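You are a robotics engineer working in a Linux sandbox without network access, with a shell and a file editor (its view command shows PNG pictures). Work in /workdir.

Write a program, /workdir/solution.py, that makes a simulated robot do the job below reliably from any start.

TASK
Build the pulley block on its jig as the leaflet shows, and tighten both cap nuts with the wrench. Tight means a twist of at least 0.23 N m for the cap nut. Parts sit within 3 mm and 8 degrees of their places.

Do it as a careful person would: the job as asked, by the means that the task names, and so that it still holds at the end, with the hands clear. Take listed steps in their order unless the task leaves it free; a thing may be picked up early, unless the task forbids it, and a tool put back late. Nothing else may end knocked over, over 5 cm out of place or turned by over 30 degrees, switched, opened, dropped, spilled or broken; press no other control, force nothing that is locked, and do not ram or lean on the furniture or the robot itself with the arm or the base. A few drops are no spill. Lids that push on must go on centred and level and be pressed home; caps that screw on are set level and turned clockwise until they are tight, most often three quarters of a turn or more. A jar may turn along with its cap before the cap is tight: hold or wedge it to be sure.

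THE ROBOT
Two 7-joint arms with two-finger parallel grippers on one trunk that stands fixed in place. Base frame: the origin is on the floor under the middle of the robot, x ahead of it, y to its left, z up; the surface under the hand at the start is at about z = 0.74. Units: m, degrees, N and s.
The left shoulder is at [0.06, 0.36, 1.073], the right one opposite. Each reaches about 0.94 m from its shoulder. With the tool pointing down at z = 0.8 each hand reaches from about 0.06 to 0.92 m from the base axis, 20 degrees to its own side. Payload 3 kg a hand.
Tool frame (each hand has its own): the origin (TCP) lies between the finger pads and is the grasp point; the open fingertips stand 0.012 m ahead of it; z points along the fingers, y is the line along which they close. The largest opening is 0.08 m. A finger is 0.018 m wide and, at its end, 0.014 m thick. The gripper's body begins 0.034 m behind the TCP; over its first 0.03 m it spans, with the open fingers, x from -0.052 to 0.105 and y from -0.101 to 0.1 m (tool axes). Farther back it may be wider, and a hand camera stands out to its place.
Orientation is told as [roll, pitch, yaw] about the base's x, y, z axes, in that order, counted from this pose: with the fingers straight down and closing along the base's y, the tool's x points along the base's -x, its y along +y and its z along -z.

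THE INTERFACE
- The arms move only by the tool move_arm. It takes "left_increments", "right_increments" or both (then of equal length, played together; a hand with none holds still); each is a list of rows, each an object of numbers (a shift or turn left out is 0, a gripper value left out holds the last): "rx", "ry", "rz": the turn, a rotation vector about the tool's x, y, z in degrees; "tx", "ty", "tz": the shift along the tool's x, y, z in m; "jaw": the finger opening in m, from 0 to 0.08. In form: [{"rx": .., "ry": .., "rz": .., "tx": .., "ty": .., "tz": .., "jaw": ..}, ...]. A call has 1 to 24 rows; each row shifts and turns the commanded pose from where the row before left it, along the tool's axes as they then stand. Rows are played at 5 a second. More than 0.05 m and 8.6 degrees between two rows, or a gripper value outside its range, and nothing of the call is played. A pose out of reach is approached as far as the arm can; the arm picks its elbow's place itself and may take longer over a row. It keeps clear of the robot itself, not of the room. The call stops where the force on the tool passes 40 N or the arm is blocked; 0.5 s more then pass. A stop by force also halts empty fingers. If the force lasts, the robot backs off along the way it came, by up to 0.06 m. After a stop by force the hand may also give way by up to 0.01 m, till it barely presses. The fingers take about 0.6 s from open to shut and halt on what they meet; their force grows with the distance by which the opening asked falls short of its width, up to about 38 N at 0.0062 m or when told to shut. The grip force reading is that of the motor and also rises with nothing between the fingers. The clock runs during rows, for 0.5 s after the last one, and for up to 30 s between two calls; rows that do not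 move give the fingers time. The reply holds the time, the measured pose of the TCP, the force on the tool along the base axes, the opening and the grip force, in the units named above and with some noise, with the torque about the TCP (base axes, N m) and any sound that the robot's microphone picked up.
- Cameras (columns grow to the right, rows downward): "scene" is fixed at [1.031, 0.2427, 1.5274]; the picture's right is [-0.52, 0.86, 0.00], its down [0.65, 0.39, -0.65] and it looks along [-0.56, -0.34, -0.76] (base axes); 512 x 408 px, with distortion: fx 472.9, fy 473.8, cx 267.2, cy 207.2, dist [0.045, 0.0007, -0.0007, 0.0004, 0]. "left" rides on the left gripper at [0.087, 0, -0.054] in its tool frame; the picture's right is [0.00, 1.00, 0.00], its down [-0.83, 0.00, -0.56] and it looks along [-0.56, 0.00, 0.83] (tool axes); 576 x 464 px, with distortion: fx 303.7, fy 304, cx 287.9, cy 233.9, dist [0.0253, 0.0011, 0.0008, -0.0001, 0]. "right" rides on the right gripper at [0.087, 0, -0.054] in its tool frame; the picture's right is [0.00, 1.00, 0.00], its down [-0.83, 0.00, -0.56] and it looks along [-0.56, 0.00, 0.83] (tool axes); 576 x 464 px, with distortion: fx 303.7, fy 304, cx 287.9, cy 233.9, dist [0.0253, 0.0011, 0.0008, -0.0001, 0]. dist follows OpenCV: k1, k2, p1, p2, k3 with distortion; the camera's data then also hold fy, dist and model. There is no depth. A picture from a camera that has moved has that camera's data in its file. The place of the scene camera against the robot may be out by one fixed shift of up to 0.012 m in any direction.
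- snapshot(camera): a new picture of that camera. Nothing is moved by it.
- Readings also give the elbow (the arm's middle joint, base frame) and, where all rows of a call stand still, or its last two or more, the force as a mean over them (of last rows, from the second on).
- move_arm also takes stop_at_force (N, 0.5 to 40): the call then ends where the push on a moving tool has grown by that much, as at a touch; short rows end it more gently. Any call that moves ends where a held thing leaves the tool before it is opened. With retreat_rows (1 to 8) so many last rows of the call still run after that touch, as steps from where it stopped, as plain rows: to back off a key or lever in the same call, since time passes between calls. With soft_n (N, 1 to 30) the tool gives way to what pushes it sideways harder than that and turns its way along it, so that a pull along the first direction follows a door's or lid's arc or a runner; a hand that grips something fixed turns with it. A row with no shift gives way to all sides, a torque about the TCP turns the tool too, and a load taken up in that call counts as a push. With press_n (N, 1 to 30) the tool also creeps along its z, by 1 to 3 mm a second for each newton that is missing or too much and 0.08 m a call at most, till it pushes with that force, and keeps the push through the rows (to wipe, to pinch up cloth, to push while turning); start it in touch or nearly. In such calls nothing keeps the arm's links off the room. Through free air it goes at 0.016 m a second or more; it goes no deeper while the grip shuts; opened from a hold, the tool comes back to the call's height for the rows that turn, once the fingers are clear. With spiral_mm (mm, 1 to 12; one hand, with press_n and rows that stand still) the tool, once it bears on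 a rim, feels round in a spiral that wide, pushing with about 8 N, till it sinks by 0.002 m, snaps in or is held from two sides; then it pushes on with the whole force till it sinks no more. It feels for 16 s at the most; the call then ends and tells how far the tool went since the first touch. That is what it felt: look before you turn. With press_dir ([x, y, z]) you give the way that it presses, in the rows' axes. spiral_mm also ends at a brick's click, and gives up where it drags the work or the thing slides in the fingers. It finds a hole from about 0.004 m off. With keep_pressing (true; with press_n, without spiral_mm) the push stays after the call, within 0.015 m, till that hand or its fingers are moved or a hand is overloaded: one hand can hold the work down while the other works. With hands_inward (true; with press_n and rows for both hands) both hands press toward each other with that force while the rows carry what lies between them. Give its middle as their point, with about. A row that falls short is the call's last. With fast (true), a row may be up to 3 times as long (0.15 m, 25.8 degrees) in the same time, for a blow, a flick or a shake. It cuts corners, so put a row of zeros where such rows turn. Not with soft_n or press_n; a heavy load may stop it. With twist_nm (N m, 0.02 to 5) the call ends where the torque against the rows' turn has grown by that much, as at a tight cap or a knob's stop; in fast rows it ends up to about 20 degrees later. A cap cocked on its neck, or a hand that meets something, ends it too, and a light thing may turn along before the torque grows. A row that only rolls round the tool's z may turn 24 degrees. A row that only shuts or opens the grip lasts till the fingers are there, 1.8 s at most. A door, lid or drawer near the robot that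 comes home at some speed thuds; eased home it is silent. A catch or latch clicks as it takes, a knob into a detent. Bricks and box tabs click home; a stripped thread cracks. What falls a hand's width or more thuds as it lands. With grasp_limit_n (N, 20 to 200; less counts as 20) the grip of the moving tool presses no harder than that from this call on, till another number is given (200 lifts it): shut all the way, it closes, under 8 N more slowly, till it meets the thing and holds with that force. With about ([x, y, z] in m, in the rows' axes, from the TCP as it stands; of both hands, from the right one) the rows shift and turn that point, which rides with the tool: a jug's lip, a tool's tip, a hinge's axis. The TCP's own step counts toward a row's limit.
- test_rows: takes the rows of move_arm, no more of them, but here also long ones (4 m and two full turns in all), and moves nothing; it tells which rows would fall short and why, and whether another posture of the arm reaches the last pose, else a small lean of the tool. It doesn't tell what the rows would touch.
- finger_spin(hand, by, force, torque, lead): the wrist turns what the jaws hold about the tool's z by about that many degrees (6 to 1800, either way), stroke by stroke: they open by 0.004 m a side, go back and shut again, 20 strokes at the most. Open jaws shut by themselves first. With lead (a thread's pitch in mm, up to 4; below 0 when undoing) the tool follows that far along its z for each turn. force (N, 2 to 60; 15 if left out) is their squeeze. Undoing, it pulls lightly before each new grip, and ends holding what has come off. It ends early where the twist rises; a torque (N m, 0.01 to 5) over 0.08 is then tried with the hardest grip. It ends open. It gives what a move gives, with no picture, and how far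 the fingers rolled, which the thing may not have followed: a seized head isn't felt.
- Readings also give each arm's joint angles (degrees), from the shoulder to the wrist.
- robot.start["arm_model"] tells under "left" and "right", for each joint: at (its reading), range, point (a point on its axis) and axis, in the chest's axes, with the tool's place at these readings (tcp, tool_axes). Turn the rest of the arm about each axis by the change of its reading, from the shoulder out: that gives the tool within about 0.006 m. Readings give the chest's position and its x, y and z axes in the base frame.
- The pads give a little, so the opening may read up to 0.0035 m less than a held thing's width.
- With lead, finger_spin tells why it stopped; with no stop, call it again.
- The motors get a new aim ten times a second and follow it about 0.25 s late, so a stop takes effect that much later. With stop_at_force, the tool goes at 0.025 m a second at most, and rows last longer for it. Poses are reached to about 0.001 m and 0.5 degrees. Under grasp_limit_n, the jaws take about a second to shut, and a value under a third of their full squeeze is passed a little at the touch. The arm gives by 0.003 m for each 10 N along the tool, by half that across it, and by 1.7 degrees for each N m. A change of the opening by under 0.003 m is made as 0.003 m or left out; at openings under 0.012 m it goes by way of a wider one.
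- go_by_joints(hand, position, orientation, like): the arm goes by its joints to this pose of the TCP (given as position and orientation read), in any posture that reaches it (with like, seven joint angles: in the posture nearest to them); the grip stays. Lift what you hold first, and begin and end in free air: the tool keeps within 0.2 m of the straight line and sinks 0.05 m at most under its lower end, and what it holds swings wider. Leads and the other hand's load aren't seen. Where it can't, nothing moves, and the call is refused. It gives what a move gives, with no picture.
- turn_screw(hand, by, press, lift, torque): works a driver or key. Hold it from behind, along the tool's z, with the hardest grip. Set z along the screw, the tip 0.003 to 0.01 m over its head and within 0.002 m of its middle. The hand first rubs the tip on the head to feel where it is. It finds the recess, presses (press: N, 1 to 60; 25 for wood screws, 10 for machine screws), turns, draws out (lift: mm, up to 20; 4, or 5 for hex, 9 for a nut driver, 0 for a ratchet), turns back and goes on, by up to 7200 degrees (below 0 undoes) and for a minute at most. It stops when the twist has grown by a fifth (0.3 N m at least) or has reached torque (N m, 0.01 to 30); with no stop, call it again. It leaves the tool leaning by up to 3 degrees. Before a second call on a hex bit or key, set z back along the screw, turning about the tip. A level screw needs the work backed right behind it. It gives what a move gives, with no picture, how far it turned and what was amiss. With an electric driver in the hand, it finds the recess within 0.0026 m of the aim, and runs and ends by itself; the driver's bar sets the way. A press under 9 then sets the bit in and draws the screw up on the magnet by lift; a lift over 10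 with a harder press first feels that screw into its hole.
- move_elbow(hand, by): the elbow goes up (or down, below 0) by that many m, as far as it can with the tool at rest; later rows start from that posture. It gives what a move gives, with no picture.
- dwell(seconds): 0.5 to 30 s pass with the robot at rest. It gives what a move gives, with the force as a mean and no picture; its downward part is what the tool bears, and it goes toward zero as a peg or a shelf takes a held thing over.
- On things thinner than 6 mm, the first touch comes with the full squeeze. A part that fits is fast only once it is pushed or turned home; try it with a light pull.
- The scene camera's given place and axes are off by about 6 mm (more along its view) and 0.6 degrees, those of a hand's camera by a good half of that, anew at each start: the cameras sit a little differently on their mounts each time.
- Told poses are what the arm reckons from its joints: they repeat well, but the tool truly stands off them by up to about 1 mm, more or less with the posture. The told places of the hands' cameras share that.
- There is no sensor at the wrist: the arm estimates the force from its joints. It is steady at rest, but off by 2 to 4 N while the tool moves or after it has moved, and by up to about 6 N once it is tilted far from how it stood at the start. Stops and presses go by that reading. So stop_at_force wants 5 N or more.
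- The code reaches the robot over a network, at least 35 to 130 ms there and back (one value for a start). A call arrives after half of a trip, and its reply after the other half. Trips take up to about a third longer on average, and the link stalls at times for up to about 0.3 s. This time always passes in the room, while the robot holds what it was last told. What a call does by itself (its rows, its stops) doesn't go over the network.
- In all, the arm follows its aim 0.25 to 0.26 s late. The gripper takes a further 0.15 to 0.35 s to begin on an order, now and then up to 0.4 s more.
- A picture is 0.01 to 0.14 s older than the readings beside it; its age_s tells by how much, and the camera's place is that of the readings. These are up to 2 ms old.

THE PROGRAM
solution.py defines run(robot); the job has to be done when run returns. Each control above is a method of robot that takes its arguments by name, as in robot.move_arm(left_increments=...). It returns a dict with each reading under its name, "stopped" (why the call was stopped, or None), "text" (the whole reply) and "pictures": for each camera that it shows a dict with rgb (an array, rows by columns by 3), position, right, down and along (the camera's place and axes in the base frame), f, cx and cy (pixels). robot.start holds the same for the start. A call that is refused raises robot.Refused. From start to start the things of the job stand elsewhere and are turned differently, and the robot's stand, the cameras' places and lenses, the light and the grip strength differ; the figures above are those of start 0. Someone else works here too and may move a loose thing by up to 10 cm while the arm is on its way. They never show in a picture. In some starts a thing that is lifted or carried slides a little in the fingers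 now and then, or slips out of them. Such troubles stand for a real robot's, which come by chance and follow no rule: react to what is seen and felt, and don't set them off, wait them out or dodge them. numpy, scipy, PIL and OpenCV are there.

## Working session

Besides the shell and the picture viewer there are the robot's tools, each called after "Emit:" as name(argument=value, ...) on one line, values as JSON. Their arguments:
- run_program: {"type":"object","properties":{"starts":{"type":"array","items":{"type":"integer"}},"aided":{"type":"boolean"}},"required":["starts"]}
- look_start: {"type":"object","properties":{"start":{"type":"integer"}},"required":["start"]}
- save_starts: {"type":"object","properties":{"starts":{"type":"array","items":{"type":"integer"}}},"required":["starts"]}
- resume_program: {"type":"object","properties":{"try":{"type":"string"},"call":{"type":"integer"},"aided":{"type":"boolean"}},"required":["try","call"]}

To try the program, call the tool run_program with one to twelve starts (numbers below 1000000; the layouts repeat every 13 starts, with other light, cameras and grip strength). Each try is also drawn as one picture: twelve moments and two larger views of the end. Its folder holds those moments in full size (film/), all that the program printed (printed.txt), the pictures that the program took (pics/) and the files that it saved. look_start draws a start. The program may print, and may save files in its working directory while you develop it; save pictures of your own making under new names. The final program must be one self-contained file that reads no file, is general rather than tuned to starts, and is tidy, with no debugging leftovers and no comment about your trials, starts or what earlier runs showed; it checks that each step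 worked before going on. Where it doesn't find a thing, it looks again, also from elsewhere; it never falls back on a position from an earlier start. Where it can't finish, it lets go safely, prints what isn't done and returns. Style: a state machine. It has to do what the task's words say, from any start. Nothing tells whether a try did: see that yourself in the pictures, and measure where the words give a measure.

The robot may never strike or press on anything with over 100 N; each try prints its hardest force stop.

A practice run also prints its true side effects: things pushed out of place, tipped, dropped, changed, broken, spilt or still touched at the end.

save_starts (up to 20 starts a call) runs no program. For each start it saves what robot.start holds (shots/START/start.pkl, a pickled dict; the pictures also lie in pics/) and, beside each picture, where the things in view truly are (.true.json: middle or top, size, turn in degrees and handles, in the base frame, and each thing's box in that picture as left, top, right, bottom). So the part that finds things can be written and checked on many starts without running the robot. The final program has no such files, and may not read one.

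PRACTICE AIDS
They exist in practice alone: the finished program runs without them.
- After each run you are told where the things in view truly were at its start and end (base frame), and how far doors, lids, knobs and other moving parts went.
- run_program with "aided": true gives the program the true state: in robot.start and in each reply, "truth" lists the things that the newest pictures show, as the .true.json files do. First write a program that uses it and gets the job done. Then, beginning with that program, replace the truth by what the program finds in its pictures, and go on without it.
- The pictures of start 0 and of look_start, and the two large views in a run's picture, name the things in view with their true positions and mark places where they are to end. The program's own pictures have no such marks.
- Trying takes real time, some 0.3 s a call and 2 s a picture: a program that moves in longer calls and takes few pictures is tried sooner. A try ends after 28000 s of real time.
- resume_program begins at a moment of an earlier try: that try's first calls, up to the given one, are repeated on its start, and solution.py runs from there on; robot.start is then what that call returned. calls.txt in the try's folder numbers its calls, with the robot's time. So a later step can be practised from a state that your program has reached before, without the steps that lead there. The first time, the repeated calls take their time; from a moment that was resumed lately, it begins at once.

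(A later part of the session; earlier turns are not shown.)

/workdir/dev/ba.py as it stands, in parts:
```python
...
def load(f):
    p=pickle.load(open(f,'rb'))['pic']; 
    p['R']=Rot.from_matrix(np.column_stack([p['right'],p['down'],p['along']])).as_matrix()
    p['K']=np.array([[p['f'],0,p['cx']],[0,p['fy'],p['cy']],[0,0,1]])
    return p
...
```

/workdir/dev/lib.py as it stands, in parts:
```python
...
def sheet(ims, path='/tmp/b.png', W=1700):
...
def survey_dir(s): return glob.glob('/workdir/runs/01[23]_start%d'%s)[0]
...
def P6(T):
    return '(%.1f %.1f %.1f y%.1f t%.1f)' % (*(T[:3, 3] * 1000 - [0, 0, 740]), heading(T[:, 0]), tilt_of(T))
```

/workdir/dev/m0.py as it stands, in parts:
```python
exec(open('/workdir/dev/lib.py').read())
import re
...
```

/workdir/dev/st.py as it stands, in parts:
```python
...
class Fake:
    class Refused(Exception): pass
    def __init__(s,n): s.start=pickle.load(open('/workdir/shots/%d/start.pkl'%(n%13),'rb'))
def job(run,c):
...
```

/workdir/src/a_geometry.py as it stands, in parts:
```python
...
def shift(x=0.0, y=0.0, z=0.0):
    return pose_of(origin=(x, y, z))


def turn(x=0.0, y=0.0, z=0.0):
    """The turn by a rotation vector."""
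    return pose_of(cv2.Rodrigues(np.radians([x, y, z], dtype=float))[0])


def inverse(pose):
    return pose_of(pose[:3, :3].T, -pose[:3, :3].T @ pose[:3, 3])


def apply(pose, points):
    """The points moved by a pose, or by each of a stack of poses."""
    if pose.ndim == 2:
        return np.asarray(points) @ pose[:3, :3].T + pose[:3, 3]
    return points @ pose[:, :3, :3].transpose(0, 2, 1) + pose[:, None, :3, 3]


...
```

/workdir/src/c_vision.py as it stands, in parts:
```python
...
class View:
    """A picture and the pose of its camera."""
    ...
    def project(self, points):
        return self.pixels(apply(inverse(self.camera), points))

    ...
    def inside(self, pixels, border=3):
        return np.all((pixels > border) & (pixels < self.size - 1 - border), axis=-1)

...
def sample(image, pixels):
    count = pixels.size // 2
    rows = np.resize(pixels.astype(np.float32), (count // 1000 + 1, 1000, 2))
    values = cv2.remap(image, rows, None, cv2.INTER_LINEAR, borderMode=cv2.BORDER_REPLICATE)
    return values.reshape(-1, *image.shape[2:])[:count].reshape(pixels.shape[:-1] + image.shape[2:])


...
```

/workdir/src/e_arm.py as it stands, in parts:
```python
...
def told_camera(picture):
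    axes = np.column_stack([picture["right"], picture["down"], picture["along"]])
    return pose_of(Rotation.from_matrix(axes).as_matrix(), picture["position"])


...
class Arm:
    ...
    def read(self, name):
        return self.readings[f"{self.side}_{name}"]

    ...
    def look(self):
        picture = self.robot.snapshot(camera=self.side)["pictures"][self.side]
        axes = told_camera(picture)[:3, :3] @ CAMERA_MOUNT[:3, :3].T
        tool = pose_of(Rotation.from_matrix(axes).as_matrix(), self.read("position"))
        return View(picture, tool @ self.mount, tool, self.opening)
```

```bash
cd /workdir && cat > /tmp/t3.py <<'E'
exec(open('/workdir/dev/lib.py').read())
ims=[]
for n in range(1000,1030):
    s=pickle.load(open('shots/%d/start.pkl'%n,'rb'))
    im=cv2.resize(np.asarray(s['pictures']['scene']['rgb']),(320,255),interpolation=cv2.INTER_AREA); cv2.putText(im,'%d L%d'%(n,n%13),(3,14),0,0.45,(0,255,0)); ims.append(im)
sheet(ims,W=1920)
print(json.load(open('shots/1000/pics/000_scene.true.json')))
E
python /tmp/t3.py | cut -c1-1200
```

```text
{'time_s': 0.0, 'things': [{'name': 'long axle sleeve', 'centre': [0.709, -0.033, 0.758], 'size': [0.018, 0.017, 0.037], 'yaw': -6.0, 'tilt': 0, 'foot_top_z': [0.74, 0.777], 'box': [146, 270, 156, 288]}, {'name': 'nylon sheave', 'centre': [0.742, 0.046, 0.748], 'size': [0.056, 0.056, 0.017], 'yaw': -168.0, 'tilt': 0, 'foot_top_z': [0.74, 0.757], 'box': [157, 291, 185, 315]}, {'name': 'short collar', 'centre': [0.835, 0.005, 0.746], 'size': [0.022, 0.021, 0.012], 'yaw': 101.0, 'tilt': 0, 'foot_top_z': [0.74, 0.752], 'box': [120, 318, 132, 330]}, {'name': 'nylon sheave', 'centre': [0.527, 0.129, 0.748], 'size': [0.056, 0.056, 0.017], 'yaw': 179.0, 'tilt': 0, 'foot_top_z': [0.74, 0.757], 'box': [246, 251, 270, 272]},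 {'name': 'short collar', 'centre': [0.672, 0.123, 0.746], 'size': [0.022, 0.021, 0.012], 'yaw': 87.0, 'tilt': 0, 'foot_top_z': [0.74, 0.752], 'box': [215, 292, 225, 302]}, {'name': 'divider disc', 'centre': [0.414, 0.185, 0.751], 'size': [0.057, 0.057, 0.003], 'yaw': -179.0, 'tilt': 0, 'foot_top_z': [0.75, 0.753], 'box': [290, 236, 313, 250]}, {'name': 'cheek plate', 'centre': [0.289, 0.221, 0.749], 'size': [0.13, 0.058, 0.004], 'yaw': 177.0, 'tilt': 13, 'foot_top_z': [0.
```

View /tmp/b.png

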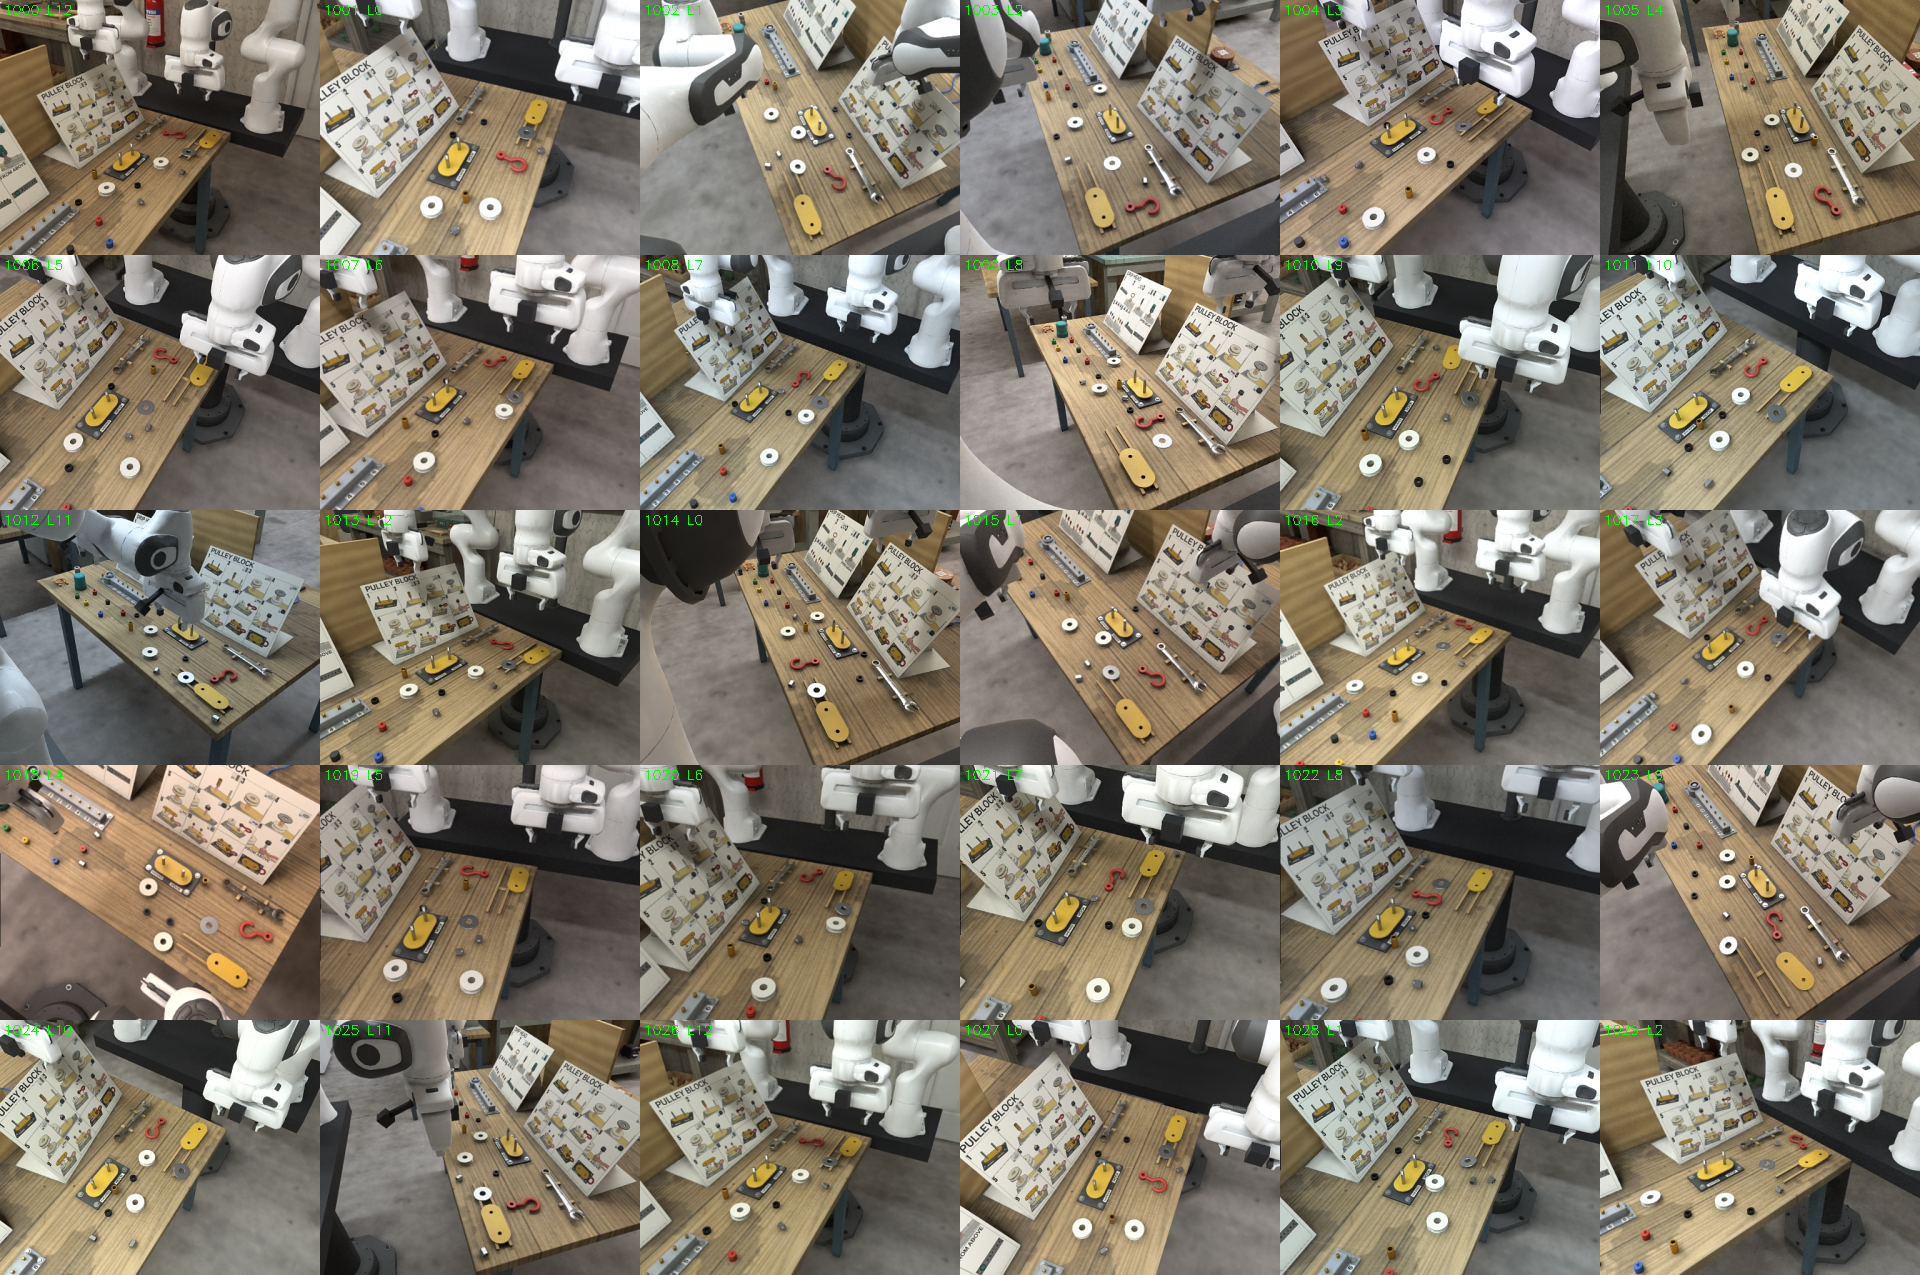

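```bash
cd /workdir && cat > /tmp/t4.py <<'E'
exec(open('/workdir/dev/lib.py').read())
import os
ns=sorted(int(d) for d in os.listdir('shots'))
for L in range(13):
    print('L',L)
    for n in [n for n in ns if n%13==L][:4]:
        T={}
        for cam in ('scene','left','right'):
            for t in json.load(open('shots/%d/pics/000_%s.true.json'%(n,cam)))['things']: T[(t['name'],*t['centre'])]=t
        T=list(T.values())
        def f(name): return [(*np.round(np.array(t['centre'][:2])*1e3).astype(int).tolist(),int(t['yaw']),t['tilt']) for t in T if name in t['name']]
        print('  ',n,f('jig'),f('cheek plate'),f('divider'),f('hook'),f('sleeve'))
print(set(t['name'] for t in T))
E
python /tmp/t4.py
```

```text
L 0
   0 [] [(340, 35, 180, 0)] [(451, 32, -180, 0)] [(577, 25, 79, 0)] [(744, -45, -119, 0)]
   1001 [] [(340, 35, 180, 0)] [(451, 32, -180, 0)] [(577, 25, 79, 0)] [(744, -45, -119, 0)]
   1014 [] [(340, 35, 180, 0)] [(451, 32, -180, 0)] [(577, 25, 79, 0)] [(744, -45, -119, 0)]
   1027 [] [(340, 35, 180, 0)] [(451, 32, -180, 0)] [(577, 25, 79, 0)] [(744, -45, -119, 0)]
L 1
   1 [] [(340, 35, 180, 0)] [(502, 0, 175, 14)] [(414, -98, -162, 0)] [(875, -53, -159, 0)]
   1002 [] [(340, 35, 180, 0)] [(502, 0, 175, 14)] [(414, -98, -162, 0)] [(875, -52, -159, 0)]
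   1015 [] [(340, 35, 180, 0)] [(502, 0, 175, 14)] [(414, -98, -162, 0)] [(875, -53, -159, 0)]
   1028 [] [(340, 35, 180, 0)] [(502, 0, 175, 14)] [(414, -98, -162, 0)] [(875, -52, -159, 0)]
L 2
   2 [] [(340, 135, 180, 0)] [(477, 42, -172, 0)] [(293, 19, -105, 0)] [(884, 157, -106, 0)]
   1003 [] [(340, 135, 180, 0)] [(477, 42, -172, 0)] [(293, 19, -105, 0)] [(884, 157, -106, 0)]
   1016 [] [(340, 135, 180, 0)] [(477, 42, -172, 0)] [(293, 19, -105, 0)] [(884, 157, -106, 0)]
   1029 [] [(340, 135, 180, 0)] [(477, 42, -172, 0)] [(293, 19, -105, 0)] [(884, 157, -106, 0)]
L 3
   3 [] [(263, 148, -179, 13)] [(416, 146, 180, 13)] [(429, 53, 0, 0)] [(722, 214, 71, 0)]
   1004 [] [(263, 148, -179, 13)] [(416, 146, 180, 13)] [(429, 53, 0, 0)] [(722, 214, 71, 0)]
   1017 [] [(263, 148, -179, 13)] [(416, 146, 180, 13)] [(429, 53, 0, 0)] [(722, 214, 71, 0)]
   1030 [] [(263, 148, -179, 13)] [(416, 146, 180, 13)] [(429, 53, 0, 0)] [(722, 214, 71, 0)]
L 4
   4 [] [(615, -410, -90, 0)] [(699, -297, -68, 0)] [(759, -423, 107, 0)] [(804, -213, 37, 0)]
   1005 [] [(615, -410, -90, 0)] [(699, -297, -68, 0)] [(759, -423, 107, 0)] [(804, -213, 37, 0)]
   1018 [] [(615, -410, -90, 0)] [(699, -297, -68, 0)] [(759, -423, 107, 0)] [(804, -213, 37, 0)]
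   1031 [] [(615, -410, -90, 0)] [(699, -297, -68, 0)] [(759, -423, 107, 0)] [(804, -213, 37, 0)]
L 5
   5 [] [(331, 73, -179, 13)] [(554, -23, -162, 0)] [(328, -80, -93, 0)] [(416, -78, 81, 0)]
   1006 [] [(331, 73, -179, 13)] [(554, -23, -162, 0)] [(328, -80, -93, 0)] [(416, -78, 81, 0)]
   1019 [] [(331, 73, -179, 13)] [(554, -23, -162, 0)] [(328, -80, -93, 0)] [(416, -78, 81, 0)]
   1032 [] [(331, 73, -179, 13)] [(554, -23, -162, 0)] [(328, -80, -93, 0)] [(416, -78, 81, 0)]
L 6
   6 [] [(289, 182, -178, 0)] [(446, 220, -175, 14)] [(288, 59, -29, 0)] [(729, -12, -113, 0)]
   1007 [] [(289, 182, -178, 0)] [(446, 220, -175, 14)] [(288, 59, -29, 0)] [(729, -12, -113, 0)]
   1020 [] [(289, 182, -178, 0)] [(446, 220, -175, 14)] [(288, 59, -29, 0)] [(729, -12, -113, 0)]
   1033 [] [(289, 182, -178, 0)] [(446, 220, -175, 14)] [] [(729, -12, -113, 0)]
L 7
   7 [] [(340, 85, 180, 0)] [(520, 121, 175, 12)] [(449, -4, -179, 0)] [(864, -35, -52, 0)]
   1008 [] [(340, 85, 180, 0)] [(520, 121, 175, 12)] [(449, -4, -179, 0)] [(864, -35, -52, 0)]
   1021 [] [(340, 85, 180, 0)] [(520, 121, 175, 12)] [(449, -4, -179, 0)] [(864, -35, -52, 0)]
   1034 [] [(340, 85, 180, 0)] [(520, 121, 175, 12)] [(449, -4, -179, 0)] [(864, -35, -52, 0)]
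L 8
   8 [] [(340, 35, 180, 0)] [(399, -78, -178, 0)] [(486, -86, 91, 0)] [(695, -76, -53, 0)]
   1009 [] [(340, 35, 180, 0)] [(399, -78, -178, 0)] [(486, -86, 91, 0)] [(695, -76, -53, 0)]
   1022 [] [(340, 35, 180, 0)] [(399, -78, -178, 0)] [(486, -86, 91, 0)] [(695, -76, -53, 0)]
   1035 [] [(340, 35, 180, 0)] [(399, -78, -178, 0)] [(486, -86, 91, 0)] [(695, -76, -53, 0)]
L 9
   9 [] [(339, -54, -171, 0)] [(506, 70, -178, 15)] [(490, -88, -22, 0)] [(747, -154, -1, 0)]
   1010 [] [(339, -54, -171, 0)] [(506, 70, -178, 15)] [(490, -88, -22, 0)] [(747, -154, -1, 0)]
   1023 [] [(339, -54, -171, 0)] [(506, 70, -178, 15)] [(490, -88, -22, 0)] [(747, -154, -1, 0)]
   1036 [] [(339, -54, -171, 0)] [(506, 70, -178, 15)] [(490, -88, -22, 0)] [(747, -154, -1, 0)]
L 10
   10 [] [(429, 184, 178, 0)] [(573, 218, 175, 15)] [(469, 46, 2, 0)] [(747, 75, 33, 0)]
   1011 [] [(429, 184, 178, 0)] [(573, 218, 175, 15)] [(469, 46, 2, 0)] [(747, 75, 33, 0)]
   1024 [] [(429, 184, 178, 0)] [(573, 218, 175, 15)] [(469, 46, 2, 0)] [(747, 75, 33, 0)]
   1037 [] [(429, 184, 178, 0)] [(573, 218, 175, 15)] [(469, 46, 2, 0)] [(747, 75, 33, 0)]
L 11
   11 [] [(615, -410, -90, 0)] [(612, -297, -91, 0)] [(718, -373, -12, 0)] [(640, 57, 15, 0)]
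   1012 [] [(615, -410, -90, 0)] [(612, -297, -91, 0)] [(718, -373, -12, 0)] [(640, 57, 15, 0)]
   1025 [] [(615, -410, -90, 0)] [(612, -297, -91, 0)] [(718, -373, -12, 0)] [(640, 57, 15, 0)]
   1038 [] [(615, -410, -90, 0)] [(612, -297, -91, 0)] [(718, -373, -12, 0)] [(640, 57, 15, 0)]
L 12
   12 [] [(289, 221, 177, 13)] [(414, 185, -179, 0)] [(321, 72, 110, 0)] [(709, -33, -6, 0)]
   1000 [] [(289, 221, 177, 13)] [(414, 185, -179, 0)] [(321, 72, 110, 0)] [(709, -33, -6, 0)]
   1013 [] [(289, 221, 177, 13)] [(414, 185, -179, 0)] [(321, 72, 110, 0)] [(709, -33, -6, 0)]
   1026 [] [(289, 221, 177, 13)] [(414, 185, -179, 0)] [(321, 72, 110, 0)] [(709, -33, -6, 0)]
{'wrench', 'cap nut', 'long axle sleeve', 'leaflet', 'short collar', 'cheek plate', 'nylon sheave', 'divider disc', 'lifting hook'}
```

```bash
cd /workdir && cat > dev/tones.py <<'E'
exec(open('/workdir/dev/lib.py').read())
import os
NS=sorted(int(d) for d in os.listdir('shots'))
JIGS={}
for L in range(13):
    d=survey_dir(L)
    JIGS[L]=pickle.load(open(d+'/state.pkl','rb')) if L!=11 else dict(jig=shift(.7807,-.111,.74)@turn(z=-89.9),leaflet=shift(.902,-.186,.74)@turn(z=-85.8))
    JIGS[L]={k:JIGS[L][k] for k in ('jig','leaflet')}
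def start_view(n,cam):
    p=pickle.load(open('shots/%d/start.pkl'%n,'rb'))['pictures'][cam]
    v=View(p,told_camera(p)); v.things=json.load(open('shots/%d/pics/000_%s.true.json'%(n,cam)))['things']; return v
E
cat > /tmp/t5.py <<'E'
exec(open('/workdir/dev/tones.py').read())
for L in range(13): print(L,P6(JIGS[L]['jig']),P6(inverse(JIGS[L]['jig'])@JIGS[L]['leaflet']@shift(z=.74)))
R=[]
for n in NS:
    v=start_view(n,'scene'); jig=JIGS[n%13]['jig']
    logs=np.log(v.smooth+10); T=np.dstack([logs[...,0]-logs[...,1],logs[...,2]-logs[...,1],logs.mean(-1)])
    P=np.stack([*np.meshgrid(np.arange(-.2,.2,.005),np.arange(-.18,-.06,.005))],-1); P=np.dstack([P,0*P[...,0]]).reshape(-1,3)
    px=v.project(apply(jig,P)); w=np.median(sample(T,px[v.inside(px)]),0)
    P=np.array([[x,y,.0235] for x in (-.055,-.015,0,.015,.055) for y in (-.012,0,.012)]); y=np.median(sample(T,v.project(apply(jig,P))),0)
    P=np.array([[x,y,0] for x in np.arange(-.18,.18,.01) for y in np.arange(.02,.28,.01)]); px=v.project(apply(JIGS[n%13]['leaflet']@turn(x=59.7),P)); g=np.median(sample(T,px[v.inside(px)]),0)
    R.append(np.r_[n,w,y-w,g-w])
R=np.array(R); np.set_printoptions(precision=2)
print('wood r b l | yellow-wood | leaflet-wood')
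for q in (0,5,25,50,75,95,100): print(q,np.percentile(R[:,1:],q,axis=0))
print(np.percentile(R[:,8]-R[:,7],[0,5,25,50,75,95,100]))
print(R[np.argsort(R[:,1]-R[:,2])][[0,1,2,-3,-2,-1]])
E
python /tmp/t5.py
```

```text
0 (640.2 -130.3 0.0 y-180.0 t0.0) (32.2 121.7 0.0 y-4.5 t0.0)
1 (640.2 -130.3 0.0 y-179.9 t0.0) (130.4 151.5 0.0 y1.6 t0.0)
2 (639.9 -30.5 0.0 y179.9 t0.0) (121.5 173.8 -0.0 y5.8 t0.0)
3 (590.0 18.3 0.0 y179.8 t0.0) (157.5 134.8 -0.0 y5.6 t0.0)
4 (780.2 -109.9 0.0 y-90.0 t0.0) (34.2 113.8 0.0 y1.1 t0.0)
5 (639.7 -129.2 0.0 y-180.0 t0.0) (149.9 162.7 -0.0 y5.5 t0.0)
6 (590.6 19.2 0.0 y-180.0 t0.0) (0.6 105.2 -0.0 y2.8 t0.0)
7 (640.0 -79.8 0.0 y179.9 t0.0) (149.7 124.5 0.0 y4.6 t0.0)
8 (639.3 -129.3 0.0 y180.0 t0.0) (121.2 120.7 0.0 y-3.1 t0.0)
9 (640.4 -130.3 0.0 y180.0 t0.0) (60.4 167.7 -0.0 y1.0 t0.0)
10 (740.7 19.3 0.0 y-179.9 t0.0) (122.9 135.1 0.0 y10.2 t0.0)
11 (780.7 -111.0 0.0 y-89.9 t0.0) (75.2 121.2 0.0 y4.1 t0.0)
12 (589.9 20.1 0.0 y-180.0 t0.0) (100.0 144.0 -0.0 y0.3 t0.0)
wood r b l | yellow-wood | leaflet-wood
0 [ 0.01 -0.36  4.74 -0.09 -0.65 -0.54 -0.13  0.14 -0.1 ]
5 [ 0.07 -0.3   4.83 -0.01 -0.65 -0.18 -0.12  0.15 -0.05]
25 [ 0.1  -0.26  4.92  0.03 -0.61 -0.04 -0.11  0.17  0.06]
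50 [ 0.12 -0.25  4.99  0.05 -0.59  0.02 -0.11  0.19  0.16]
75 [ 0.14 -0.22  5.06  0.05 -0.36  0.06 -0.11  0.2   0.22]
95 [ 0.19 -0.16  5.12  0.05 -0.29  0.12 -0.1   0.2   0.3 ]
100 [ 0.24 -0.11  5.22  0.06  0.18  0.14 -0.09  0.21  0.35]
[0.24 0.24 0.28 0.3  0.31 0.32 0.33]
[[1047.      0.01   -0.11    5.05    0.02   -0.29   -0.02   -0.09    0.15   -0.07]
 [1012.      0.04   -0.16    4.89    0.02   -0.28   -0.13   -0.11    0.16    0.23]
 [1031.      0.09   -0.15    4.92    0.04   -0.35    0.12   -0.1     0.15    0.34]
 [1018.      0.22   -0.28    4.95    0.03   -0.33    0.11   -0.11    0.18    0.35]
 [1000.      0.19   -0.32    4.75    0.02   -0.3    -0.04   -0.13    0.2     0.25]
 [1034.      0.24   -0.36    4.84    0.05   -0.65    0.05   -0.11    0.2     0.05]]
```

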